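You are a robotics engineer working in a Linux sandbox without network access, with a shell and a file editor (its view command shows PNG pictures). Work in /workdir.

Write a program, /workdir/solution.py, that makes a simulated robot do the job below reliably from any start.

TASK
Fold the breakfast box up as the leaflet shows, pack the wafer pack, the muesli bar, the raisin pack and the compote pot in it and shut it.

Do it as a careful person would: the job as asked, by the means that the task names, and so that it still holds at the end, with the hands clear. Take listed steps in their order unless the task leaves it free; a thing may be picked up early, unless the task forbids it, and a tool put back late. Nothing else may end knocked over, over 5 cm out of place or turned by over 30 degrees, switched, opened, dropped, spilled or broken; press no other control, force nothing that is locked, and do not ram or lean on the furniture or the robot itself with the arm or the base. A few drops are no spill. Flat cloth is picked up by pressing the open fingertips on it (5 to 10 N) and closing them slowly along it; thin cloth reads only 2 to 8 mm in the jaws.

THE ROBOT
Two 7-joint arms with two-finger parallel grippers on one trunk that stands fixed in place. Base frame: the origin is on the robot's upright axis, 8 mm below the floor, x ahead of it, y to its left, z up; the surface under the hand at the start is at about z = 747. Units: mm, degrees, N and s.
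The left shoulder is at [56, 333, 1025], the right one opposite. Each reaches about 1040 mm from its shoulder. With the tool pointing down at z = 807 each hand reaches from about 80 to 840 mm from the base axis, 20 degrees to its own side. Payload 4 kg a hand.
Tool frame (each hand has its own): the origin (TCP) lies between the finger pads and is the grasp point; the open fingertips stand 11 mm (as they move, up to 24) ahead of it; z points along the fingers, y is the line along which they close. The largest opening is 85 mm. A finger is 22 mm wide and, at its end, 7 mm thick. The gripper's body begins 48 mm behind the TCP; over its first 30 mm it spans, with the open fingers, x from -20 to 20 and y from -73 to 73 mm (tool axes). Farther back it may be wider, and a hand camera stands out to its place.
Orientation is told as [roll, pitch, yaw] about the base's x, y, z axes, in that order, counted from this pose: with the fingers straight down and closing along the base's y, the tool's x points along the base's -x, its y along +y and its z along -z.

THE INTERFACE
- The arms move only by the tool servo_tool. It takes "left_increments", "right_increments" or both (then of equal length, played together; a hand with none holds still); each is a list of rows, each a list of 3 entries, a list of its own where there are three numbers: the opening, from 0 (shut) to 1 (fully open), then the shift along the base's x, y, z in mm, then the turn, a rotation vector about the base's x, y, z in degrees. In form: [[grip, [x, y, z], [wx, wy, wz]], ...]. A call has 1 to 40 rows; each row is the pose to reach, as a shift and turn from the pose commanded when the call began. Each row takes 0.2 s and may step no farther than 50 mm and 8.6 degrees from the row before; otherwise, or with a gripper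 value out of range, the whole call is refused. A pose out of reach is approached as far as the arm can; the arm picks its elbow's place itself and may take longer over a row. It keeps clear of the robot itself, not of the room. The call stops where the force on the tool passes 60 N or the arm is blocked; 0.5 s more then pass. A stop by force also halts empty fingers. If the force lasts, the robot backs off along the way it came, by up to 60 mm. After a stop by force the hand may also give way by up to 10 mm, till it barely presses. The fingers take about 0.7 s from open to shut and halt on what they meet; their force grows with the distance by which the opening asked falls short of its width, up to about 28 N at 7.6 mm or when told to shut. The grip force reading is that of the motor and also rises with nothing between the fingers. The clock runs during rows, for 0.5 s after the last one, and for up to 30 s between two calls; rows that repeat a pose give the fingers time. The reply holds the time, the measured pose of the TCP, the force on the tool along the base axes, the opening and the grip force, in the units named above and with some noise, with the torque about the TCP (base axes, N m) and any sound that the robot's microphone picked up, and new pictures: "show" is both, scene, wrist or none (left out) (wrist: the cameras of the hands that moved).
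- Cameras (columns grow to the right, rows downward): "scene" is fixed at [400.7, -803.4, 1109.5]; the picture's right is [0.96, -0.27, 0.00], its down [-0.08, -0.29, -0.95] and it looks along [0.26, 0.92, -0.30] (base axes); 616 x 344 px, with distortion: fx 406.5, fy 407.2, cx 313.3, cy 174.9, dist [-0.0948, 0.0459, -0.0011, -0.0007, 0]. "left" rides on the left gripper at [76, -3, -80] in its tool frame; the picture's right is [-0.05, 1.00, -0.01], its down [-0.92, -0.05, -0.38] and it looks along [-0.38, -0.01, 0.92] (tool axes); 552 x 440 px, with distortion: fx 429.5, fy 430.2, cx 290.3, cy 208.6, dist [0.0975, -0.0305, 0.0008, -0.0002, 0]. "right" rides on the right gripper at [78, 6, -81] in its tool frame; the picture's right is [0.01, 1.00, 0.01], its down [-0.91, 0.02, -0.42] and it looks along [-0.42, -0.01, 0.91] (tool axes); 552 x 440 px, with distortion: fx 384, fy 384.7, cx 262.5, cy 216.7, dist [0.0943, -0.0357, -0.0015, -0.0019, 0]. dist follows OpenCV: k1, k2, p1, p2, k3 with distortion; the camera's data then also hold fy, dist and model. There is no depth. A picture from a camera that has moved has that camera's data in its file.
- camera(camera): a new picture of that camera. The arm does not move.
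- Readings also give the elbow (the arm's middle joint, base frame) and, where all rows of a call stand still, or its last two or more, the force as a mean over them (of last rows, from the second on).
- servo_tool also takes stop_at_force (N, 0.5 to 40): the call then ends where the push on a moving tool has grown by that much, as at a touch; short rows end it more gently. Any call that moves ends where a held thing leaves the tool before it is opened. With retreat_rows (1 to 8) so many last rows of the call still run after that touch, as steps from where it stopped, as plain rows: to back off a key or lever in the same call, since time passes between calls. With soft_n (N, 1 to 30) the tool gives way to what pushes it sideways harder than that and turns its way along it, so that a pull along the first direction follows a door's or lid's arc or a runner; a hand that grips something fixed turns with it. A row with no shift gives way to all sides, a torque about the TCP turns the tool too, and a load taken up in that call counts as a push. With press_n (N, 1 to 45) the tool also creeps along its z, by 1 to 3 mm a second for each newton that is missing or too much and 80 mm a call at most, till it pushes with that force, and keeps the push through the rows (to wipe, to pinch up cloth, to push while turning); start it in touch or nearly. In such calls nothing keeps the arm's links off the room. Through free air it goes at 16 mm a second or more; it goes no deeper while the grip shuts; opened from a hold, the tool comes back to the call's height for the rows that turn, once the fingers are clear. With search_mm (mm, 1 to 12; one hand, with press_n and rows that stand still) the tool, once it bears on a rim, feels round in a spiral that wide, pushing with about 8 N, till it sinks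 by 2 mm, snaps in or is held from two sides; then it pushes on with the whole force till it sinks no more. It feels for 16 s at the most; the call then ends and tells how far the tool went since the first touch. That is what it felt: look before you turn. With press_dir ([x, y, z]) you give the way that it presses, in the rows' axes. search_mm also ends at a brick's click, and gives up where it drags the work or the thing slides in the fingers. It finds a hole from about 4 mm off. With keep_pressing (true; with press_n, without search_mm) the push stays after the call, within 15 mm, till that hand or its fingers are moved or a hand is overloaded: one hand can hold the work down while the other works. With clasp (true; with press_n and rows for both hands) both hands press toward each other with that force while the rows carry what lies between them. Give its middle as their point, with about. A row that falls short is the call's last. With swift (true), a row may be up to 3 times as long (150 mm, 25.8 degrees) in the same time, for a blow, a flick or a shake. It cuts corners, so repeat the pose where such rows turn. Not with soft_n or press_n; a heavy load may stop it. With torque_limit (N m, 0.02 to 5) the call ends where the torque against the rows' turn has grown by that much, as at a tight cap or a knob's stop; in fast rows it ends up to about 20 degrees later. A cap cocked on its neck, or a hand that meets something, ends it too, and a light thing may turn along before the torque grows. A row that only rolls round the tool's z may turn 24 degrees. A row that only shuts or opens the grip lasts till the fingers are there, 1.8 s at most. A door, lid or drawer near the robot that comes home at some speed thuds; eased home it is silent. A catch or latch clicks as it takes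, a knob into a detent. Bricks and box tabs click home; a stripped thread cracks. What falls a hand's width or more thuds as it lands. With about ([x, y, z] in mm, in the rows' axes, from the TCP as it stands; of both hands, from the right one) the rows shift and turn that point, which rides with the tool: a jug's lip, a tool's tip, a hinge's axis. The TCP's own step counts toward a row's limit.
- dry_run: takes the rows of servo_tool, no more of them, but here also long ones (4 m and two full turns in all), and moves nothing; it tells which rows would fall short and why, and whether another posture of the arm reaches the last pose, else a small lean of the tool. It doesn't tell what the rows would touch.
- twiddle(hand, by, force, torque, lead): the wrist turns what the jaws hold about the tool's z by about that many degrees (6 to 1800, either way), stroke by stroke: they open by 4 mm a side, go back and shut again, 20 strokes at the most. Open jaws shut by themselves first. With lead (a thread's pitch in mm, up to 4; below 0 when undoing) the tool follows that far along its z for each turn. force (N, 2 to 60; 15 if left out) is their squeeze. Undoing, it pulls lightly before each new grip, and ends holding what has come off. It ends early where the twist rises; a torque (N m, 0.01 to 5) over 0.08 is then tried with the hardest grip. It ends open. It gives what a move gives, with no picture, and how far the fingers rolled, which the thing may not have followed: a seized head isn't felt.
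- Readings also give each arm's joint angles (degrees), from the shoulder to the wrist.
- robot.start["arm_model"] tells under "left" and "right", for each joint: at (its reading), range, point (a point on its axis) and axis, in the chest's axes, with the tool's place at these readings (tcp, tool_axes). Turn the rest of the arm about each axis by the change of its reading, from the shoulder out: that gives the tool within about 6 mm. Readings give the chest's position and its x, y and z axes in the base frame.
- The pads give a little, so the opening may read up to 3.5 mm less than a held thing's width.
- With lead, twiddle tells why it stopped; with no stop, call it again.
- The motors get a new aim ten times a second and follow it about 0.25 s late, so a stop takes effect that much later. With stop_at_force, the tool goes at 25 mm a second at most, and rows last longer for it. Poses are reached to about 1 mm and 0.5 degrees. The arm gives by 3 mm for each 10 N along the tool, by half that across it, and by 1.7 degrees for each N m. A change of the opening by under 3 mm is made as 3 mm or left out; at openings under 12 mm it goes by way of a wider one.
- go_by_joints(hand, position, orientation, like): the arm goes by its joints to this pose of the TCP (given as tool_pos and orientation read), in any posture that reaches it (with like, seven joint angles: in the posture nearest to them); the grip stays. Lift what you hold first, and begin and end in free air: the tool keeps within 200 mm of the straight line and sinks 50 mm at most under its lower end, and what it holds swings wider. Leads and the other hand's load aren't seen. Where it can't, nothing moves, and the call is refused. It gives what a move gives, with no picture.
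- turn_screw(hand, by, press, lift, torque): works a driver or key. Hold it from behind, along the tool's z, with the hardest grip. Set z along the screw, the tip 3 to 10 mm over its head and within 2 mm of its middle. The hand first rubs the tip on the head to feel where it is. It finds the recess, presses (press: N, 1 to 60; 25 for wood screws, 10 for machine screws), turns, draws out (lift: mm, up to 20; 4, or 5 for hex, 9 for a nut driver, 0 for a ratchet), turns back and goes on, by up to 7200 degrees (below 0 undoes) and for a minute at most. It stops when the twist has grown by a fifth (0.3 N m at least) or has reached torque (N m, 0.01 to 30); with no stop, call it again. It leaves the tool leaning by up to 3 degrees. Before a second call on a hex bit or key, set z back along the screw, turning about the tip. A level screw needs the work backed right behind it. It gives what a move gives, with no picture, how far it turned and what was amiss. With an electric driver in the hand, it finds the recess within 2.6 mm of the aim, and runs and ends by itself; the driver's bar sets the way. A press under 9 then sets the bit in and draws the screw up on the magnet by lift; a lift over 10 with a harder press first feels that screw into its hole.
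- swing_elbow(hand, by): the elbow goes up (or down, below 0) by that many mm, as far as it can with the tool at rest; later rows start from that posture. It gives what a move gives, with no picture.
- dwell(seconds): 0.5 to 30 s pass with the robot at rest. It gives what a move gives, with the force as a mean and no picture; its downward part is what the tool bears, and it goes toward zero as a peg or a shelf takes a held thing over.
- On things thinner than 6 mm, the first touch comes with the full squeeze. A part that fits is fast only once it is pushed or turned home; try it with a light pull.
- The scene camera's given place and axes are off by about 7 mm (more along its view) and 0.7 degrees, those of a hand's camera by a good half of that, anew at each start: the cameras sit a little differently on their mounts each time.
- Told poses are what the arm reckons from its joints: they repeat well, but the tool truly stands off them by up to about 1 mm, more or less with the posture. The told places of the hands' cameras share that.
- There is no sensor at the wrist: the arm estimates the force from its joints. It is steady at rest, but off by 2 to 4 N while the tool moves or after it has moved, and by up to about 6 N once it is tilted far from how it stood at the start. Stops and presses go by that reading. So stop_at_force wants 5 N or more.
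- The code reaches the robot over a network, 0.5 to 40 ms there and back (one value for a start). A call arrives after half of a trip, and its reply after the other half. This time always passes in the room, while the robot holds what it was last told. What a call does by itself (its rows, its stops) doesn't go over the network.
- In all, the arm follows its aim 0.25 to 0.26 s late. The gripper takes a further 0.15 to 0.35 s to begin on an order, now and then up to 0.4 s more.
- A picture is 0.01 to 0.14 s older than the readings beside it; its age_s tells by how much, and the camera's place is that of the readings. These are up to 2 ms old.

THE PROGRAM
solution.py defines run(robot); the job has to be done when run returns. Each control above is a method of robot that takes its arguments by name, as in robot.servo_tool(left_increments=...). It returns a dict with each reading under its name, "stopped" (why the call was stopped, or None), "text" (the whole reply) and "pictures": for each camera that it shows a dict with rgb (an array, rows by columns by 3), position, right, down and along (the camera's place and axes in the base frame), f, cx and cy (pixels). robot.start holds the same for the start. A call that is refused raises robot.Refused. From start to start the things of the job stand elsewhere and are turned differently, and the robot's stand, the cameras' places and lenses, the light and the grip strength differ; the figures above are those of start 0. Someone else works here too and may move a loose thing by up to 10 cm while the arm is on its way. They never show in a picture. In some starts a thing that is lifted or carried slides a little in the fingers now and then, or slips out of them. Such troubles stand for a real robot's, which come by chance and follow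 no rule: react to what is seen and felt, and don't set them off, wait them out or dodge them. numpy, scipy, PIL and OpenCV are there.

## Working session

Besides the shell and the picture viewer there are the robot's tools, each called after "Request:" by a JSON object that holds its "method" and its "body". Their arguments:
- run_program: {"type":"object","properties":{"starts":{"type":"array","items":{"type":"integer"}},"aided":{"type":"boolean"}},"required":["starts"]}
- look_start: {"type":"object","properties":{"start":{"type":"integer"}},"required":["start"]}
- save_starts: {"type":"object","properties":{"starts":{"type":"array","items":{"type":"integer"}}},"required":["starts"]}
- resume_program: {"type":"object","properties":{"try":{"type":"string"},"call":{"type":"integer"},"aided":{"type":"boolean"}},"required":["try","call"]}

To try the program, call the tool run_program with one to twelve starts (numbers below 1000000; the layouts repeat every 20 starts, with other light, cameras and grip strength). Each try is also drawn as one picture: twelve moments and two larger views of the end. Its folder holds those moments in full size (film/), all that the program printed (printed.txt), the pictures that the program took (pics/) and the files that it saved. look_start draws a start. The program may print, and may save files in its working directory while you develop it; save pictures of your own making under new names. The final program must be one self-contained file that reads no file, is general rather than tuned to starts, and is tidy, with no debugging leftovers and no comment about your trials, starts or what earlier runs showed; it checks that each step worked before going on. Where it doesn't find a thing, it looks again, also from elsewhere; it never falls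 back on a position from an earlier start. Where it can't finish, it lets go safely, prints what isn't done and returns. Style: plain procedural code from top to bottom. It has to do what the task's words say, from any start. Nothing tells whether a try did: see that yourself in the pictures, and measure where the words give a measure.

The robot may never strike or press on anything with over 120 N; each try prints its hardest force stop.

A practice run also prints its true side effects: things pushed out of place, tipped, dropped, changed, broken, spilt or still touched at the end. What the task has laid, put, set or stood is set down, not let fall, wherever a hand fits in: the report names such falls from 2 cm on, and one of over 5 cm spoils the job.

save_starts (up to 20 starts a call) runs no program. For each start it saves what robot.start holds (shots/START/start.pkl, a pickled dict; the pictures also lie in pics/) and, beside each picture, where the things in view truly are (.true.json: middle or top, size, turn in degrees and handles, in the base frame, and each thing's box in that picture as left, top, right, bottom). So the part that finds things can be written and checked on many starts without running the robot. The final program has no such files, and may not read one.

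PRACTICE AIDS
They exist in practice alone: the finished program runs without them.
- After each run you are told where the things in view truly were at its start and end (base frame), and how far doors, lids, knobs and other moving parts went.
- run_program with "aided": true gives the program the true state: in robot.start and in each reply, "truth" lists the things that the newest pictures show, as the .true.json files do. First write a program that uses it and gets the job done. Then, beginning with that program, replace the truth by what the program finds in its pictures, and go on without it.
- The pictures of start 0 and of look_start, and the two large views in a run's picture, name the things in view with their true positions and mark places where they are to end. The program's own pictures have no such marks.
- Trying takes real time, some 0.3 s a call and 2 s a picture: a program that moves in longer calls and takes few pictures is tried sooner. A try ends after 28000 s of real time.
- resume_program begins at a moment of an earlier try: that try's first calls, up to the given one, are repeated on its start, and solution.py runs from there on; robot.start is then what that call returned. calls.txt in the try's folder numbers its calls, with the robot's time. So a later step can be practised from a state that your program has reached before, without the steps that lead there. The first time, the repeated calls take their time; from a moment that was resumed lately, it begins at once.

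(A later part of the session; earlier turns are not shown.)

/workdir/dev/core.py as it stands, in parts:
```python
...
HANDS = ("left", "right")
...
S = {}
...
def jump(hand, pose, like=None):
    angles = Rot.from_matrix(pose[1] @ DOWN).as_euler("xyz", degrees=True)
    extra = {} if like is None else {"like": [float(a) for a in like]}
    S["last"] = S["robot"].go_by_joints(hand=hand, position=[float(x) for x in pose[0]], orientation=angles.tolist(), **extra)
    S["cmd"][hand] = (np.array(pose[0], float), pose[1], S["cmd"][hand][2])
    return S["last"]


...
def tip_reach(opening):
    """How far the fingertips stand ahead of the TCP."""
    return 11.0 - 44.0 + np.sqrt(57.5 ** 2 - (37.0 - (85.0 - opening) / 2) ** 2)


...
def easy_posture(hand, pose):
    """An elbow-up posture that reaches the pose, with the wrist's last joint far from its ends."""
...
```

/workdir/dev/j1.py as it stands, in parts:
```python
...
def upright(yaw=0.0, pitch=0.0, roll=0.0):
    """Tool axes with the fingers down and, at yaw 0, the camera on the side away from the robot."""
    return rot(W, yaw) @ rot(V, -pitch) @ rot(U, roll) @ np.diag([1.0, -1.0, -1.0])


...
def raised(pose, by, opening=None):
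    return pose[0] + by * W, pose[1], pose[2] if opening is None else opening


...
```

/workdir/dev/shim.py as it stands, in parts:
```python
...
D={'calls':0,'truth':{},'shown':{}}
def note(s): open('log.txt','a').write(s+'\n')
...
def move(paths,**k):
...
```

Request:
{"method": "resume_program", "body": {"try": "041_start16", "call": 36, "aided": true}}

```text
start 16: the program ran to its end; ended at 355 s after 167 calls; force stops 0; side effects: bb waffles broken; bb box left side is still touched; picture: runs/043_start16/film.png
truly, at the start (base frame, mm): breakfast box middle [491.0, -156.0, 737.0], turned 28.0 degrees; wafer pack middle [521.0, 221.0, 747.0], turned 79.0 degrees; breakfast box inside top [490.0, -155.0, 739.0], turned 28.0 degrees; muesli bar middle [444.0, 237.0, 745.0], turned 83.0 degrees; raisin pack middle [497.0, -434.0, 746.0], turned -145.0 degrees; compote pot middle [344.0, -370.0, 748.0], turned 0.0 degrees; breakfast box right lid wing middle [487.0, 95.0, 737.0], turned to 0.0 degrees (shut 90.0, open 0.0); breakfast box right back ear middle [548.0, 0.0, 737.0], turned to 0.0 degrees (shut 90.0, open 0.0); breakfast box left front ear middle [434.0, -313.0, 737.0], turned to -0.0 degrees (shut 90.0, open 0.0); breakfast box lid middle [388.0, 40.0, 737.0], turned to -0.0 degrees (shut 90.0, open 0.0); breakfast box front wall middle [543.0, -257.0, 737.0], turned to -0.0 degrees (shut 90.0, open 0.0); breakfast box wall top middle [557.0, -283.0, 737.0], turned to -0.0 degrees (shut 90.0, open 0.0); breakfast box left side middle [382.0, -213.0, 737.0], turned to 0.0 degrees (shut 90.0, open 0.0); breakfast box inner wall middle [571.0, -309.0, 737.0], turned to -0.0 degrees (shut 90.0, open 0.0); breakfast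 box lid flap middle [341.0, 132.0, 737.0], turned to 0.0 degrees (shut 90.0, open 0.0); breakfast box back wall middle [438.0, -56.0, 737.0], turned to -0.0 degrees (shut 90.0, open 0.0)
truly, at the end (base frame, mm): breakfast box middle [494.0, -155.0, 737.0], turned 27.0 degrees; wafer pack middle [520.0, 221.0, 747.0], turned 79.0 degrees; breakfast box inside top [493.0, -154.0, 739.0], turned 27.0 degrees; muesli bar middle [443.0, 237.0, 745.0], turned 83.0 degrees; raisin pack middle [498.0, -435.0, 746.0], turned -145.0 degrees; compote pot middle [344.0, -371.0, 748.0], turned 0.0 degrees; breakfast box left side middle [428.0, -190.0, 752.0], turned to 146.0 degrees (shut 90.0, open 0.0); breakfast box left back ear middle [371.0, -95.0, 761.0], turned to -22.5 degrees (shut 90.0, open 0.0); breakfast box front wall middle [546.0, -256.0, 737.0], turned to 0.0 degrees (shut 90.0, open 0.0); breakfast box back wall middle [442.0, -55.0, 737.0], turned to 0.0 degrees (shut 90.0, open 0.0); breakfast box left front ear middle [473.0, -290.0, 761.0], turned to -22.3 degrees (shut 90.0, open 0.0); breakfast box wall top middle [560.0, -282.0, 737.0], turned to -0.0 degrees (shut 90.0, open 0.0); breakfast box right side middle [603.0, -98.0, 737.0], turned to 0.0 degrees (shut 90.0, open 0.0); breakfast box inner wall middle [574.0, -308.0, 737.0], turned to -0.0 degrees (shut 90.0, open 0.0); breakfast box right front ear middle [655.0, -198.0, 737.0], turned to 0.0 degrees (shut 90.0, open 0.0); breakfast box left lid wing middle [290.0, -8.0, 737.0], turned to 0.0 degrees (shut 90.0, open 0.0)
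truly, parts that move: breakfast box right lid wing turns from 90 (shut) to 0 (open) degrees: 0 at the start, 0 to 0 on the way, 0 at the end; breakfast box right back ear turns from 90 (shut) to 0 (open) degrees: 0 at the start, 0 to 0 on the way, 0 at the end; breakfast box left front ear turns from 90 (shut) to 0 (open) degrees: -0 at the start, -22.3 to -0 on the way, -22.3 at the end; breakfast box lid turns from 90 (shut) to 0 (open) degrees: -0 at the start, -0 to -0 on the way, -0 at the end; breakfast box front wall turns from 90 (shut) to 0 (open) degrees: -0 at the start, -0 to -0 on the way, 0 at the end; breakfast box wall top turns from 90 (shut) to 0 (open) degrees: -0 at the start, -0 to -0 on the way, -0 at the end; breakfast box left side turns from 90 (shut) to 0 (open) degrees: 0 at the start, 0 to 146 on the way, 146 at the end; breakfast box inner wall turns from 90 (shut) to 0 (open) degrees: -0 at the start, -0 to -0 on the way, -0 at the end
```

```bash
cd /workdir && WD=560 ./G '^(X|!)'; ./G '^m xp:1[0-9]'
```

```text
# 043_start16
!h xp:6 stopped in row 3 (left hand): the held thing left the tool; the commanded pose is now the measured one
X wafer pack 43.9 45.0: [45.4 o46.0 0.1 0.2] [44.9 o45.2 0.2 0.4] [44.4 o44.8 1.4 1.0] [43.9 o44.8 2.3 2.0] [43.4 o44.8 2.1 2.4] [42.9 o44.8 0.1 0.1] [42.4 o42.9 0.1 0.1] [41.9 o41.4 0.1 0.0] [41.4 o41.4 0.2 0.1] [40.9 o40.7 0.1 0.0] [40.4 o40.7 0.0 0.0] [39.9 o40.3 0.3 0.9]
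X muesli bar 34.1 35.0: [35.6 o36.1 0.1 0.0] [35.1 o36.1 0.0 0.1] [34.6 o36.1 0.1 0.1] [34.1 o36.1 0.0 0.0] [33.6 o33.8 2.4 2.4] [33.1 o33.8 2.5 2.6] [32.6 o33.8 2.2 1.6] [32.1 o33.4 4.1 4.0] [31.6 o33.4 4.3 3.9] [31.1 o33.1 6.3 6.6] [30.6 o33.1 5.9 6.3] [30.1 o33.1 6.9 7.5]
X raisin pack 40.8 42.0: [42.3 o42.2 0.1 0.4] [41.8 o42.2 0.1 0.1] [41.3 o41.4 1.2 0.8] [40.8 o41.0 1.0 0.9] [40.3 o40.7 1.6 1.9] [39.8 o40.7 2.4 2.0] [39.3 o40.7 2.0 2.7] [38.8 o40.3 3.8 3.9] [38.3 o39.9 4.8 4.4] [37.8 o39.9 4.6 3.9] [37.3 o39.9 6.5 6.3] [36.8 o39.5 7.3 7.9]
X compote pot 52.5 53.0: [54.0 o53.6 0.0 0.1] [53.5 o53.6 0.1 0.1] [53.0 o52.8 0.1 0.0] [52.5 o52.8 0.1 0.1] [52.0 o52.4 1.4 0.9] [51.5 o52.4 2.0 1.7] [51.0 o52.4 2.9 1.9] [50.5 o52.1 2.0 2.0] [50.0 o52.1 4.2 3.8] [49.5 o51.7 4.4 4.5] [49.0 o51.7 5.5 5.1] [48.5 o51.7 4.9 5.4]
X time: 331.8|left_tool_pos: [459.3, 485.8, 1035.8]|left_orientation: [0.0, 0.1, -179.9]|left_contact_force: [-1.5, -1.3, 0.3]|left_mean force: [-1.41, -1.26, 0.31]|left_ft_torque: [0.06, -0.38, -0.01]|left_opening: 85.1|left_grip_force: 0.0|left_joint angles: [-39.4, 19.3, -25.1, 87.0, 8.3, 75.5, 13.3]|left_elbow: [162.1, 421.0, 1423.1]|right_tool_pos: [501.2, -179.4, 760.8]|right_orientation: [-24.9, 0.1, -152.1]|right_contact_force: [-2.2, 1.1, 41.5]|right_mean force: [-2.19, 1.14, 41.12]|right
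!h xp:20 stopped in row 2 (left hand): the held thing left the tool; the commanded pose is now the measured one
!! xp:20 stopped in row 2 (left hand): the held thing left the tool; the commanded pose is now the measured one
X 60 [-1.6, 1.7, 40.8] [501.6, -179.0, 760.4]
X 80 [-1.8, 1.7, 41.0] [501.6, -179.0, 760.4]
X 97 [-1.6, 1.7, 40.7] [501.6, -179.0, 760.4]
!h xp:20 stopped in row 2 (left hand): the held thing left the tool; the commanded pose is now the measured one
!! xp:20 stopped in row 2 (left hand): the held thing left the tool; the commanded pose is now the measured one
X 116 [-1.7, 1.9, 40.6] [501.6, -179.0, 760.4]
X 130 [-1.6, 1.7, 41.3] [501.6, -178.9, 760.4]
X 150 [-1.2, 1.6, 40.3] [501.6, -178.9, 760.4]
X [ -5.84627303  -2.47691142 -21.02924254]
# 043_start16
m xp:10 c189 t=329 r[-0.7, 15.2, 11.2] F[-2, 0, 3] o0.0 g20
m xp:11 c190 t=330 r[-1.0, 15.6, 3.1] F[0, -2, 35] o0.0 g20
m xp:12 c191 t=332 r[-1.0, 15.5, 3.1] F[-1, -2, 42] o0.0 g19
```

```bash
cd /workdir && cat > dev/x1.py <<'EOF'
def xp():
    t=D['truth']['wafer pack']; c=np.array(t['centre']); h=HANDS[int(c[1]<0)]; w=t['size'][1]; S['table']=t['foot_top_z'][0]
    ax=upright((t['yaw']+90)%180-90); pose=(np.array([*c[:2],S['table']+6+tip_reach(w)]),ax,w+14.0)
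    jump(h,raised(pose,120),easy_posture(h,raised(pose,120))); move({h:pose},step=15); s=f'X {w}:'; held=False
    for d in np.arange(-.9,4.6,.3):
        p=(*pose[:2],w-d); r=move({h:p},hold=2); g=np.mean([S['robot'].dwell(seconds=.5)[h+'_grip_force'] for _ in range(4)])
        s+=f" {d:.1f}:{r[h+'_opening']-w:.1f}/{g:.1f}"
        if g>.4 and not held:
            move({h:raised(p,8)},step=8,hold=5,carrying=True); S['robot'].camera(camera=h); held=D['truth']['wafer pack']['centre'][2]>c[2]+6; s+='H' if held else 'n'; move({h:p},step=4)
        if held and g<.3 and d>1.2: break
        move({h:pose},hold=2)
    note(s); move({h:pose},hold=2); move({h:raised(pose,80)}); r=move({h:raised(pose,80,0)},hold=4); note(f"X shut {r[h+'_grip_force']}")
STEPS=[xp]
EOF
./M -e x1
```

```text
(no output)
```

Request:
{"method": "run_program", "body": {"starts": [1,3,6,8,15,16], "aided": true}}

```text
start 1: the program ran to its end; ended at 155 s after 123 calls; force stops 0; side effects: none; picture: runs/044_start1/film.png
truly, at the start (base frame, mm): breakfast box middle [554.0, 64.0, 745.0], turned 177.0 degrees; wafer pack middle [447.0, 438.0, 755.0], turned 170.0 degrees; breakfast box inside top [554.0, 62.0, 746.0], turned 177.0 degrees; muesli bar middle [472.0, 310.0, 753.0], turned 39.0 degrees; raisin pack middle [430.0, -298.0, 753.0], turned 115.0 degrees; compote pot middle [550.0, -362.0, 755.0], turned -54.0 degrees; breakfast box lid middle [544.0, -157.0, 745.0], turned to 0.0 degrees (shut 90.0, open 0.0); breakfast box lid flap middle [540.0, -260.0, 745.0], turned to 0.0 degrees (shut 90.0, open 0.0); breakfast box right lid wing middle [432.0, -156.0, 745.0], turned to 0.0 degrees (shut 90.0, open 0.0); breakfast box left lid wing middle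 [657.0, -165.0, 745.0], turned to 0.0 degrees (shut 90.0, open 0.0); breakfast box back wall middle [549.0, -49.0, 745.0], turned to -0.0 degrees (shut 90.0, open 0.0); breakfast box right back ear middle [426.0, -43.0, 745.0], turned to 0.0 degrees (shut 90.0, open 0.0); breakfast box inner wall middle [562.0, 236.0, 745.0], turned to -0.0 degrees (shut 90.0, open 0.0); breakfast box right front ear middle [436.0, 182.0, 745.0], turned to -0.0 degrees (shut 90.0, open 0.0); breakfast box wall top middle [560.0, 207.0, 745.0], turned to -0.0 degrees (shut 90.0, open 0.0); breakfast box front wall middle [559.0, 177.0, 745.0], turned to -0.0 degrees (shut 90.0, open 0.0)
truly, at the end (base frame, mm): breakfast box middle [554.0, 64.0, 745.0], turned 177.0 degrees; wafer pack middle [448.0, 438.0, 755.0], turned 170.0 degrees; breakfast box inside top [554.0, 62.0, 746.0], turned 177.0 degrees; muesli bar middle [472.0, 310.0, 753.0], turned 39.0 degrees; raisin pack middle [430.0, -298.0, 753.0], turned 115.0 degrees; compote pot middle [550.0, -362.0, 755.0], turned -54.0 degrees; breakfast box inner wall middle [562.0, 236.0, 745.0], turned to -0.0 degrees (shut 90.0, open 0.0); breakfast box right front ear middle [436.0, 182.0, 745.0], turned to -0.0 degrees (shut 90.0, open 0.0); breakfast box wall top middle [560.0, 207.0, 745.0], turned to -0.0 degrees (shut 90.0, open 0.0); breakfast box lid middle [544.0, -157.0, 745.0], turned to 0.0 degrees (shut 90.0, open 0.0); breakfast box lid flap middle [540.0, -260.0, 745.0], turned to 0.0 degrees (shut 90.0, open 0.0); breakfast box front wall middle [559.0, 177.0, 745.0], turned to -0.0 degrees (shut 90.0, open 0.0); breakfast box right lid wing middle [432.0, -156.0, 745.0], turned to 0.0 degrees (shut 90.0, open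 0.0); breakfast box left lid wing middle [657.0, -165.0, 745.0], turned to 0.0 degrees (shut 90.0, open 0.0); breakfast box back wall middle [549.0, -49.0, 745.0], turned to -0.0 degrees (shut 90.0, open 0.0); breakfast box right back ear middle [426.0, -43.0, 745.0], turned to 0.0 degrees (shut 90.0, open 0.0)
truly, parts that move: breakfast box lid turns from 90 (shut) to 0 (open) degrees: 0 at the start, 0 to 0 on the way, 0 at the end; breakfast box lid flap turns from 90 (shut) to 0 (open) degrees: 0 at the start, 0 to 0 on the way, 0 at the end; breakfast box right lid wing turns from 90 (shut) to 0 (open) degrees: 0 at the start, 0 to 0 on the way, 0 at the end; breakfast box left lid wing turns from 90 (shut) to 0 (open) degrees: 0 at the start, 0 to 0 on the way, 0 at the end; breakfast box back wall turns from 90 (shut) to 0 (open) degrees: -0 at the start, -0 to -0 on the way, -0 at the end; breakfast box right back ear turns from 90 (shut) to 0 (open) degrees: 0 at the start, 0 to 0 on the way, 0 at the end; breakfast box inner wall turns from 90 (shut) to 0 (open) degrees: -0 at the start, -0 to -0 on the way, -0 at the end; breakfast box right front ear turns from 90 (shut) to 0 (open) degrees: -0 at the start, -0 to -0 on the way, -0 at the end

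start 3: the program ran to its end; ended at 120 s after 92 calls; force stops 0; side effects: bb waffles broken; picture: runs/044_start3/film.png
truly, at the start (base frame, mm): breakfast box middle [610.0, 12.0, 738.0], turned 175.0 degrees; wafer pack middle [527.0, 334.0, 747.0], turned 56.0 degrees; breakfast box inside top [610.0, 10.0, 739.0], turned 175.0 degrees; muesli bar middle [707.0, 378.0, 746.0], turned -127.0 degrees; raisin pack middle [609.0, -487.0, 746.0], turned 120.0 degrees; compote pot middle [736.0, -391.0, 749.0], turned 65.0 degrees; breakfast box right front ear middle [498.0, 135.0, 738.0], turned to -0.0 degrees (shut 90.0, open 0.0); breakfast box inner wall middle [626.0, 183.0, 738.0], turned to -0.0 degrees (shut 90.0, open 0.0); breakfast box wall top middle [623.0, 154.0, 738.0], turned to -0.0 degrees (shut 90.0, open 0.0); breakfast box front wall middle [621.0, 124.0, 738.0], turned to -0.0 degrees (shut 90.0, open 0.0); breakfast box right lid wing middle [477.0, -201.0, 738.0], turned to 0.0 degrees (shut 90.0, open 0.0); breakfast box lid middle [589.0, -209.0, 738.0], turned to 0.0 degrees (shut 90.0, open 0.0); breakfast box right back ear middle [477.0, -89.0, 738.0], turned to 0.0 degrees (shut 90.0, open 0.0); breakfast box right side middle [487.0, 23.0, 738.0], turned to 0.0 degrees (shut 90.0, open 0.0); breakfast box back wall middle [599.0, -101.0, 738.0], turned to -0.0 degrees (shut 90.0, open 0.0); breakfast box lid flap middle [579.0, -312.0, 738.0], turned to 0.0 degrees (shut 90.0, open 0.0)
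truly, at the end (base frame, mm): breakfast box middle [610.0, 12.0, 738.0], turned 175.0 degrees; wafer pack middle [528.0, 333.0, 747.0], turned 56.0 degrees; breakfast box inside top [610.0, 10.0, 739.0], turned 175.0 degrees; muesli bar middle [707.0, 378.0, 746.0], turned -127.0 degrees; raisin pack middle [609.0, -487.0, 746.0], turned 120.0 degrees; compote pot middle [736.0, -391.0, 749.0], turned 65.0 degrees; breakfast box inner wall middle [626.0, 183.0, 738.0], turned to -0.0 degrees (shut 90.0, open 0.0); breakfast box right front ear middle [498.0, 135.0, 738.0], turned to -0.0 degrees (shut 90.0, open 0.0); breakfast box wall top middle [623.0, 154.0, 738.0], turned to -0.0 degrees (shut 90.0, open 0.0); breakfast box front wall middle [621.0, 124.0, 738.0], turned to -0.0 degrees (shut 90.0, open 0.0); breakfast box right lid wing middle [477.0, -201.0, 738.0], turned to 0.0 degrees (shut 90.0, open 0.0); breakfast box lid middle [589.0, -209.0, 738.0], turned to 0.0 degrees (shut 90.0, open 0.0); breakfast box right back ear middle [477.0, -89.0, 738.0], turned to 0.0 degrees (shut 90.0, open 0.0); breakfast box left front ear middle [743.0, 112.0, 738.0], turned to -0.0 degrees (shut 90.0, open 0.0); breakfast box back wall middle [599.0, -101.0, 738.0], turned to -0.0 degrees (shut 90.0, open 0.0); breakfast box right side middle [487.0, 23.0, 738.0], turned to 0.0 degrees (shut 90.0, open 0.0)
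truly, parts that move: breakfast box right front ear turns from 90 (shut) to 0 (open) degrees: -0 at the start, -0 to -0 on the way, -0 at the end; breakfast box inner wall turns from 90 (shut) to 0 (open) degrees: -0 at the start, -0 to -0 on the way, -0 at the end; breakfast box wall top turns from 90 (shut) to 0 (open) degrees: -0 at the start, -0 to -0 on the way, -0 at the end; breakfast box front wall turns from 90 (shut) to 0 (open) degrees: -0 at the start, -0 to -0 on the way, -0 at the end; breakfast box right lid wing turns from 90 (shut) to 0 (open) degrees: 0 at the start, 0 to 0 on the way, 0 at the end; breakfast box lid turns from 90 (shut) to 0 (open) degrees: 0 at the start, 0 to 0 on the way, 0 at the end; breakfast box right back ear turns from 90 (shut) to 0 (open) degrees: 0 at the start, 0 to 0 on the way, 0 at the end; breakfast box right side turns from 90 (shut) to 0 (open) degrees: 0 at the start, 0 to 0 on the way, 0 at the end

start 6: the program ran to its end; ended at 97 s after 78 calls; force stops 0; side effects: bb waffles broken; picture: runs/044_start6/film.png
truly, at the start (base frame, mm): breakfast box middle [523.0, -23.0, 733.0], turned -166.0 degrees; wafer pack middle [486.0, 345.0, 743.0], turned 139.0 degrees; breakfast box inside top [523.0, -25.0, 735.0], turned -166.0 degrees; muesli bar middle [717.0, 319.0, 740.0], turned -93.0 degrees; raisin pack middle [751.0, -417.0, 742.0], turned -19.0 degrees; compote pot middle [536.0, -438.0, 744.0], turned -125.0 degrees; breakfast box inner wall middle [482.0, 145.0, 733.0], turned to -0.0 degrees (shut 90.0, open 0.0); breakfast box wall top middle [489.0, 116.0, 733.0], turned to -0.0 degrees (shut 90.0, open 0.0); breakfast box front wall middle [496.0, 87.0, 733.0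], turned to -0.0 degrees (shut 90.0, open 0.0); breakfast box left front ear middle [616.0, 115.0, 733.0], turned to -0.0 degrees (shut 90.0, open 0.0); breakfast box right lid wing middle [466.0, -268.0, 733.0], turned to 0.0 degrees (shut 90.0, open 0.0); breakfast box lid middle [575.0, -238.0, 733.0], turned to 0.0 degrees (shut 90.0, open 0.0); breakfast box right back ear middle [430.0, -162.0, 733.0], turned to 0.0 degrees (shut 90.0, open 0.0); breakfast box back wall middle [550.0, -133.0, 733.0], turned to -0.0 degrees (shut 90.0, open 0.0); breakfast box right front ear middle [377.0, 57.0, 733.0], turned to -0.0 degrees (shut 90.0, open 0.0); breakfast box lid flap middle [599.0, -339.0, 733.0], turned to 0.0 degrees (shut 90.0, open 0.0)
truly, at the end (base frame, mm): breakfast box middle [523.0, -23.0, 733.0], turned -166.0 degrees; wafer pack middle [487.0, 345.0, 743.0], turned 139.0 degrees; breakfast box inside top [523.0, -25.0, 735.0], turned -166.0 degrees; muesli bar middle [717.0, 319.0, 740.0], turned -93.0 degrees; raisin pack middle [751.0, -417.0, 742.0], turned -19.0 degrees; compote pot middle [536.0, -438.0, 744.0], turned -125.0 degrees; breakfast box inner wall middle [482.0, 145.0, 733.0], turned to -0.0 degrees (shut 90.0, open 0.0); breakfast box wall top middle [489.0, 116.0, 733.0], turned to -0.0 degrees (shut 90.0, open 0.0); breakfast box front wall middle [496.0, 87.0, 733.0], turned to -0.0 degrees (shut 90.0, open 0.0); breakfast box left front ear middle [616.0, 115.0, 733.0], turned to -0.0 degrees (shut 90.0, open 0.0); breakfast box right lid wing middle [466.0, -268.0, 733.0], turned to 0.0 degrees (shut 90.0, open 0.0); breakfast box right front ear middle [377.0, 57.0, 733.0], turned to -0.0 degrees (shut 90.0, open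 0.0); breakfast box lid middle [575.0, -238.0, 733.0], turned to 0.0 degrees (shut 90.0, open 0.0); breakfast box right back ear middle [430.0, -162.0, 733.0], turned to 0.0 degrees (shut 90.0, open 0.0); breakfast box back wall middle [550.0, -133.0, 733.0], turned to -0.0 degrees (shut 90.0, open 0.0); breakfast box lid flap middle [599.0, -339.0, 733.0], turned to 0.0 degrees (shut 90.0, open 0.0)
truly, parts that move: breakfast box inner wall turns from 90 (shut) to 0 (open) degrees: -0 at the start, -0 to -0 on the way, -0 at the end; breakfast box wall top turns from 90 (shut) to 0 (open) degrees: -0 at the start, -0 to -0 on the way, -0 at the end; breakfast box front wall turns from 90 (shut) to 0 (open) degrees: -0 at the start, -0 to -0 on the way, -0 at the end; breakfast box left front ear turns from 90 (shut) to 0 (open) degrees: -0 at the start, -0 to -0 on the way, -0 at the end; breakfast box right lid wing turns from 90 (shut) to 0 (open) degrees: 0 at the start, 0 to 0 on the way, 0 at the end; breakfast box lid turns from 90 (shut) to 0 (open) degrees: 0 at the start, 0 to 0 on the way, 0 at the end; breakfast box right back ear turns from 90 (shut) to 0 (open) degrees: 0 at the start, 0 to 0 on the way, 0 at the end; breakfast box back wall turns from 90 (shut) to 0 (open) degrees: -0 at the start, -0 to -0 on the way, -0 at the end

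start 8: the program ran to its end; ended at 156 s after 125 calls; force stops 0; side effects: bb waffles broken; picture: runs/044_start8/film.png
truly, at the start (base frame, mm): breakfast box middle [460.0, 101.0, 739.0], turned 166.0 degrees; wafer pack middle [468.0, 392.0, 749.0], turned 146.0 degrees; breakfast box inside top [460.0, 99.0, 740.0], turned 166.0 degrees; muesli bar middle [542.0, -393.0, 747.0], turned 86.0 degrees; raisin pack middle [617.0, 295.0, 748.0], turned -25.0 degrees; compote pot middle [368.0, -450.0, 749.0], turned 131.0 degrees; breakfast box front wall middle [487.0, 211.0, 739.0], turned to -0.0 degrees (shut 90.0, open 0.0); breakfast box wall top middle [494.0, 240.0, 739.0], turned to -0.0 degrees (shut 90.0, open 0.0); breakfast box left front ear middle [606.0, 181.0, 739.0], turned to -0.0 degrees (shut 90.0, open 0.0); breakfast box inner wall middle [501.0, 268.0, 739.0], turned to -0.0 degrees (shut 90.0, open 0.0); breakfast box left side middle [580.0, 72.0, 739.0], turned to 0.0 degrees (shut 90.0, open 0.0); breakfast box right front ear middle [367.0, 239.0, 739.0], turned to -0.0 degrees (shut 90.0, open 0.0); breakfast box right side middle [341.0, 130.0, 739.0], turned to 0.0 degrees (shut 90.0, open 0.0); breakfast box back wall middle [434.0, -9.0, 739.0], turned to -0.0 degrees (shut 90.0, open 0.0); breakfast box left back ear middle [553.0, -38.0, 739.0], turned to 0.0 degrees (shut 90.0, open 0.0); breakfast box lid flap middle [383.0, -215.0, 739.0], turned to 0.0 degrees (shut 90.0, open 0.0)
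truly, at the end (base frame, mm): breakfast box middle [460.0, 101.0, 739.0], turned 166.0 degrees; wafer pack middle [469.0, 392.0, 749.0], turned 146.0 degrees; breakfast box inside top [460.0, 99.0, 740.0], turned 166.0 degrees; muesli bar middle [542.0, -393.0, 747.0], turned 86.0 degrees; raisin pack middle [617.0, 295.0, 748.0], turned -25.0 degrees; compote pot middle [368.0, -450.0, 749.0], turned 131.0 degrees; breakfast box inner wall middle [501.0, 268.0, 739.0], turned to -0.0 degrees (shut 90.0, open 0.0); breakfast box wall top middle [494.0, 240.0, 739.0], turned to -0.0 degrees (shut 90.0, open 0.0); breakfast box front wall middle [487.0, 211.0, 739.0], turned to -0.0 degrees (shut 90.0, open 0.0); breakfast box right front ear middle [367.0, 239.0, 739.0], turned to -0.0 degrees (shut 90.0, open 0.0); breakfast box left front ear middle [606.0, 181.0, 739.0], turned to -0.0 degrees (shut 90.0, open 0.0); breakfast box right side middle [341.0, 130.0, 739.0], turned to 0.0 degrees (shut 90.0, open 0.0); breakfast box lid flap middle [383.0, -215.0, 739.0], turned to 0.0 degrees (shut 90.0, open 0.0); breakfast box lid middle [408.0, -114.0, 739.0], turned to 0.0 degrees (shut 90.0, open 0.0); breakfast box left lid wing middle [517.0, -144.0, 739.0], turned to 0.0 degrees (shut 90.0, open 0.0); breakfast box left side middle [580.0, 72.0, 739.0], turned to 0.0 degrees (shut 90.0, open 0.0)
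truly, parts that move: breakfast box front wall turns from 90 (shut) to 0 (open) degrees: -0 at the start, -0 to -0 on the way, -0 at the end; breakfast box wall top turns from 90 (shut) to 0 (open) degrees: -0 at the start, -0 to -0 on the way, -0 at the end; breakfast box left front ear turns from 90 (shut) to 0 (open) degrees: -0 at the start, -0 to -0 on the way, -0 at the end; breakfast box inner wall turns from 90 (shut) to 0 (open) degrees: -0 at the start, -0 to -0 on the way, -0 at the end; breakfast box left side turns from 90 (shut) to 0 (open) degrees: 0 at the start, 0 to 0 on the way, 0 at the end; breakfast box right front ear turns from 90 (shut) to 0 (open) degrees: -0 at the start, -0 to -0 on the way, -0 at the end; breakfast box right side turns from 90 (shut) to 0 (open) degrees: 0 at the start, 0 to 0 on the way, 0 at the end; breakfast box back wall turns from 90 (shut) to 0 (open) degrees: -0 at the start, -0 to -0 on the way, -0 at the end

start 15: the program ran to its end; ended at 83 s after 64 calls; force stops 0; side effects: none; picture: runs/044_start15/film.png
truly, at the start (base frame, mm): breakfast box middle [673.0, 116.0, 732.0], turned 130.0 degrees; wafer pack middle [554.0, 357.0, 742.0], turned 101.0 degrees; breakfast box inside top [672.0, 115.0, 734.0], turned 130.0 degrees; muesli bar middle [666.0, 335.0, 741.0], turned -139.0 degrees; raisin pack middle [744.0, -443.0, 741.0], turned 76.0 degrees; compote pot middle [489.0, -300.0, 744.0], turned -87.0 degrees; breakfast box right back ear middle [508.0, 139.0, 732.0], turned to 0.0 degrees (shut 90.0, open 0.0); breakfast box right side middle [594.0, 211.0, 732.0], turned to 0.0 degrees (shut 90.0, open 0.0); breakfast box left lid wing middle [572.0, -114.0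, 732.0], turned to 0.0 degrees (shut 90.0, open 0.0); breakfast box lid flap middle [423.0, -91.0, 732.0], turned to 0.0 degrees (shut 90.0, open 0.0); breakfast box right lid wing middle [428.0, 59.0, 732.0], turned to 0.0 degrees (shut 90.0, open 0.0); breakfast box lid middle [503.0, -25.0, 732.0], turned to 0.0 degrees (shut 90.0, open 0.0); breakfast box right front ear middle [681.0, 282.0, 732.0], turned to -0.0 degrees (shut 90.0, open 0.0); breakfast box back wall middle [586.0, 44.0, 732.0], turned to -0.0 degrees (shut 90.0, open 0.0); breakfast box left back ear middle [665.0, -51.0, 732.0], turned to 0.0 degrees (shut 90.0, open 0.0); breakfast box front wall middle [760.0, 188.0, 732.0], turned to -0.0 degrees (shut 90.0, open 0.0)
truly, at the end (base frame, mm): breakfast box middle [673.0, 116.0, 732.0], turned 130.0 degrees; wafer pack middle [554.0, 356.0, 742.0], turned 101.0 degrees; breakfast box inside top [672.0, 115.0, 734.0], turned 130.0 degrees; muesli bar middle [666.0, 335.0, 741.0], turned -139.0 degrees; raisin pack middle [744.0, -443.0, 741.0], turned 76.0 degrees; compote pot middle [489.0, -300.0, 744.0], turned -87.0 degrees; breakfast box right front ear middle [681.0, 282.0, 732.0], turned to -0.0 degrees (shut 90.0, open 0.0); breakfast box right side middle [594.0, 211.0, 732.0], turned to 0.0 degrees (shut 90.0, open 0.0); breakfast box right back ear middle [508.0, 139.0, 732.0], turned to 0.0 degrees (shut 90.0, open 0.0); breakfast box front wall middle [760.0, 188.0, 732.0], turned to -0.0 degrees (shut 90.0, open 0.0); breakfast box left lid wing middle [572.0, -114.0, 732.0], turned to 0.0 degrees (shut 90.0, open 0.0); breakfast box wall top middle [783.0, 207.0, 732.0], turned to -0.0 degrees (shut 90.0, open 0.0); breakfast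 box inner wall middle [806.0, 226.0, 732.0], turned to -0.0 degrees (shut 90.0, open 0.0); breakfast box lid flap middle [423.0, -91.0, 732.0], turned to 0.0 degrees (shut 90.0, open 0.0); breakfast box lid middle [503.0, -25.0, 732.0], turned to 0.0 degrees (shut 90.0, open 0.0); breakfast box back wall middle [586.0, 44.0, 732.0], turned to -0.0 degrees (shut 90.0, open 0.0)
truly, parts that move: breakfast box right back ear turns from 90 (shut) to 0 (open) degrees: 0 at the start, 0 to 0 on the way, 0 at the end; breakfast box right side turns from 90 (shut) to 0 (open) degrees: 0 at the start, 0 to 0 on the way, 0 at the end; breakfast box left lid wing turns from 90 (shut) to 0 (open) degrees: 0 at the start, 0 to 0 on the way, 0 at the end; breakfast box lid flap turns from 90 (shut) to 0 (open) degrees: 0 at the start, 0 to 0 on the way, 0 at the end; breakfast box right lid wing turns from 90 (shut) to 0 (open) degrees: 0 at the start, 0 to 0 on the way, 0 at the end; breakfast box lid turns from 90 (shut) to 0 (open) degrees: 0 at the start, 0 to 0 on the way, 0 at the end; breakfast box right front ear turns from 90 (shut) to 0 (open) degrees: -0 at the start, -0 to -0 on the way, -0 at the end; breakfast box back wall turns from 90 (shut) to 0 (open) degrees: -0 at the start, -0 to -0 on the way, -0 at the end

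start 16: the program ran to its end; ended at 102 s after 75 calls; force stops 0; side effects: bb waffles broken; picture: runs/044_start16/film.png
truly, at the start (base frame, mm): breakfast box middle [491.0, -156.0, 737.0], turned 28.0 degrees; wafer pack middle [521.0, 221.0, 747.0], turned 79.0 degrees; breakfast box inside top [490.0, -155.0, 739.0], turned 28.0 degrees; muesli bar middle [444.0, 237.0, 745.0], turned 83.0 degrees; raisin pack middle [497.0, -434.0, 746.0], turned -145.0 degrees; compote pot middle [344.0, -370.0, 748.0], turned 0.0 degrees; breakfast box right lid wing middle [487.0, 95.0, 737.0], turned to 0.0 degrees (shut 90.0, open 0.0); breakfast box right back ear middle [548.0, 0.0, 737.0], turned to 0.0 degrees (shut 90.0, open 0.0); breakfast box left front ear middle [434.0, -313.0, 737.0], turned to -0.0 degrees (shut 90.0, open 0.0); breakfast box lid middle [388.0, 40.0, 737.0], turned to -0.0 degrees (shut 90.0, open 0.0); breakfast box front wall middle [543.0, -257.0, 737.0], turned to -0.0 degrees (shut 90.0, open 0.0); breakfast box wall top middle [557.0, -283.0, 737.0], turned to -0.0 degrees (shut 90.0, open 0.0); breakfast box left side middle [382.0, -213.0, 737.0], turned to 0.0 degrees (shut 90.0, open 0.0); breakfast box inner wall middle [571.0, -309.0, 737.0], turned to -0.0 degrees (shut 90.0, open 0.0); breakfast box lid flap middle [341.0, 132.0, 737.0], turned to 0.0 degrees (shut 90.0, open 0.0); breakfast box back wall middle [438.0, -56.0, 737.0], turned to -0.0 degrees (shut 90.0, open 0.0)
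truly, at the end (base frame, mm): breakfast box middle [491.0, -156.0, 737.0], turned 28.0 degrees; wafer pack middle [522.0, 221.0, 747.0], turned 79.0 degrees; breakfast box inside top [490.0, -155.0, 739.0], turned 28.0 degrees; muesli bar middle [444.0, 237.0, 745.0], turned 83.0 degrees; raisin pack middle [497.0, -434.0, 746.0], turned -145.0 degrees; compote pot middle [344.0, -370.0, 748.0], turned 0.0 degrees; breakfast box right lid wing middle [487.0, 95.0, 737.0], turned to 0.0 degrees (shut 90.0, open 0.0); breakfast box lid flap middle [341.0, 132.0, 737.0], turned to 0.0 degrees (shut 90.0, open 0.0); breakfast box right back ear middle [548.0, 0.0, 737.0], turned to 0.0 degrees (shut 90.0, open 0.0); breakfast box lid middle [388.0, 40.0, 737.0], turned to -0.0 degrees (shut 90.0, open 0.0); breakfast box back wall middle [438.0, -56.0, 737.0], turned to -0.0 degrees (shut 90.0, open 0.0); breakfast box left front ear middle [434.0, -313.0, 737.0], turned to -0.0 degrees (shut 90.0, open 0.0); breakfast box front wall middle [543.0, -257.0, 737.0], turned to -0.0 degrees (shut 90.0, open 0.0); breakfast box wall top middle [557.0, -283.0, 737.0], turned to -0.0 degrees (shut 90.0, open 0.0); breakfast box left side middle [382.0, -213.0, 737.0], turned to 0.0 degrees (shut 90.0, open 0.0); breakfast box leaflet middle [823.0, 53.0, 868.0], turned -86.0 degrees
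truly, parts that move: breakfast box right lid wing turns from 90 (shut) to 0 (open) degrees: 0 at the start, 0 to 0 on the way, 0 at the end; breakfast box right back ear turns from 90 (shut) to 0 (open) degrees: 0 at the start, 0 to 0 on the way, 0 at the end; breakfast box left front ear turns from 90 (shut) to 0 (open) degrees: -0 at the start, -0 to -0 on the way, -0 at the end; breakfast box lid turns from 90 (shut) to 0 (open) degrees: -0 at the start, -0 to -0 on the way, -0 at the end; breakfast box front wall turns from 90 (shut) to 0 (open) degrees: -0 at the start, -0 to -0 on the way, -0 at the end; breakfast box wall top turns from 90 (shut) to 0 (open) degrees: -0 at the start, -0 to -0 on the way, -0 at the end; breakfast box left side turns from 90 (shut) to 0 (open) degrees: 0 at the start, 0 to 0 on the way, 0 at the end; breakfast box inner wall turns from 90 (shut) to 0 (open) degrees: -0 at the start, -0 to -0 on the way, -0 at the end
```

```bash
cd /workdir && WD=560 ./G '^(X|!)'
```

```text
# 044_start1
X 43.0: -0.9:0.6/0.2 -0.6:0.6/0.1 -0.3:0.6/0.0 -0.0:0.2/1.1H 0.3:0.2/0.5 0.6:0.2/1.3 0.9:0.2/1.9 1.2:0.2/1.7 1.5:-0.2/2.6 1.8:-0.2/4.5 2.1:-0.2/4.8 2.4:-0.2/4.2 2.7:-0.2/5.4 3.0:-0.2/5.6 3.3:-0.2/5.5 3.6:-0.6/6.2 3.9:-0.6/7.7 4.2:-0.6/7.7 4.5:-1.0/8.6
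X shut 16.7
# 044_start3
X 45.0: -0.9:0.9/0.1 -0.6:0.9/0.1 -0.3:-0.1/0.0 -0.0:-0.1/0.1 0.3:-0.1/0.1 0.6:-0.1/0.0 0.9:-0.5/1.2H 1.2:-0.1/0.8 1.5:-0.5/1.9 1.8:-1.1/2.9 2.1:-1.1/3.5 2.4:-1.1/3.5 2.7:-1.5/3.6 3.0:5.7/0.1
X shut 29.9
# 044_start6
!h xp:5 stopped in row 3 (left hand): the held thing left the tool; the commanded pose is now the measured one
X 46.0: -0.9:0.8/0.0 -0.6:0.8/0.0 -0.3:0.8/0.1 -0.0:0.1/0.5n 0.3:0.1/0.1 0.6:0.1/0.1 0.9:-0.3/1.5H 1.2:-0.6/2.1 1.5:-0.6/2.6 1.8:-0.6/2.8 2.1:-2.4/0.1
X shut 24.5
# 044_start8
!h xp:5 stopped in row 3 (left hand): the held thing left the tool; the commanded pose is now the measured one
!h xp:5 stopped in row 3 (left hand): the held thing left the tool; the commanded pose is now the measured one
X 42.0: -0.9:1.1/0.1 -0.6:0.5/0.1 -0.3:0.5/0.1 -0.0:0.5/0.1 0.3:0.5/0.0 0.6:-0.4/1.3H 0.9:0.0/0.9 1.2:-0.4/2.0 1.5:-0.4/3.3 1.8:-0.9/3.6 2.1:-1.5/0.8 2.4:-2.0/1.5 2.7:-2.0/1.1 3.0:-2.0/2.3 3.3:-2.4/3.0 3.6:-2.4/3.6 3.9:-3.9/1.1 4.2:-3.9/0.5 4.5:-4.4/1.9
X shut 30.6
# 044_start15
!h xp:5 stopped in row 3 (left hand): the held thing left the tool; the commanded pose is now the measured one
!h xp:5 stopped in row 1 (left hand): the held thing left the tool; the commanded pose is now the measured one
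X 46.0: -0.9:1.5/0.0 -0.6:0.4/0.1 -0.3:0.4/0.2 -0.0:0.4/0.0 0.3:0.1/1.1H 0.6:0.1/1.7 0.9:0.1/1.9 1.2:0.1/1.8 1.5:-1.4/0.1
X shut 16.4
# 044_start16
!h xp:5 stopped in row 3 (left hand): the held thing left the tool; the commanded pose is now the measured one
X 45.0: -0.9:1.4/0.3 -0.6:0.6/0.1 -0.3:0.6/0.1 -0.0:0.6/0.1 0.3:0.2/1.1H 0.6:0.2/0.6 0.9:-0.2/1.5 1.2:-0.2/2.0 1.5:-0.2/2.3 1.8:-0.2/2.6 2.1:-2.1/0.1
X shut 19.6
```

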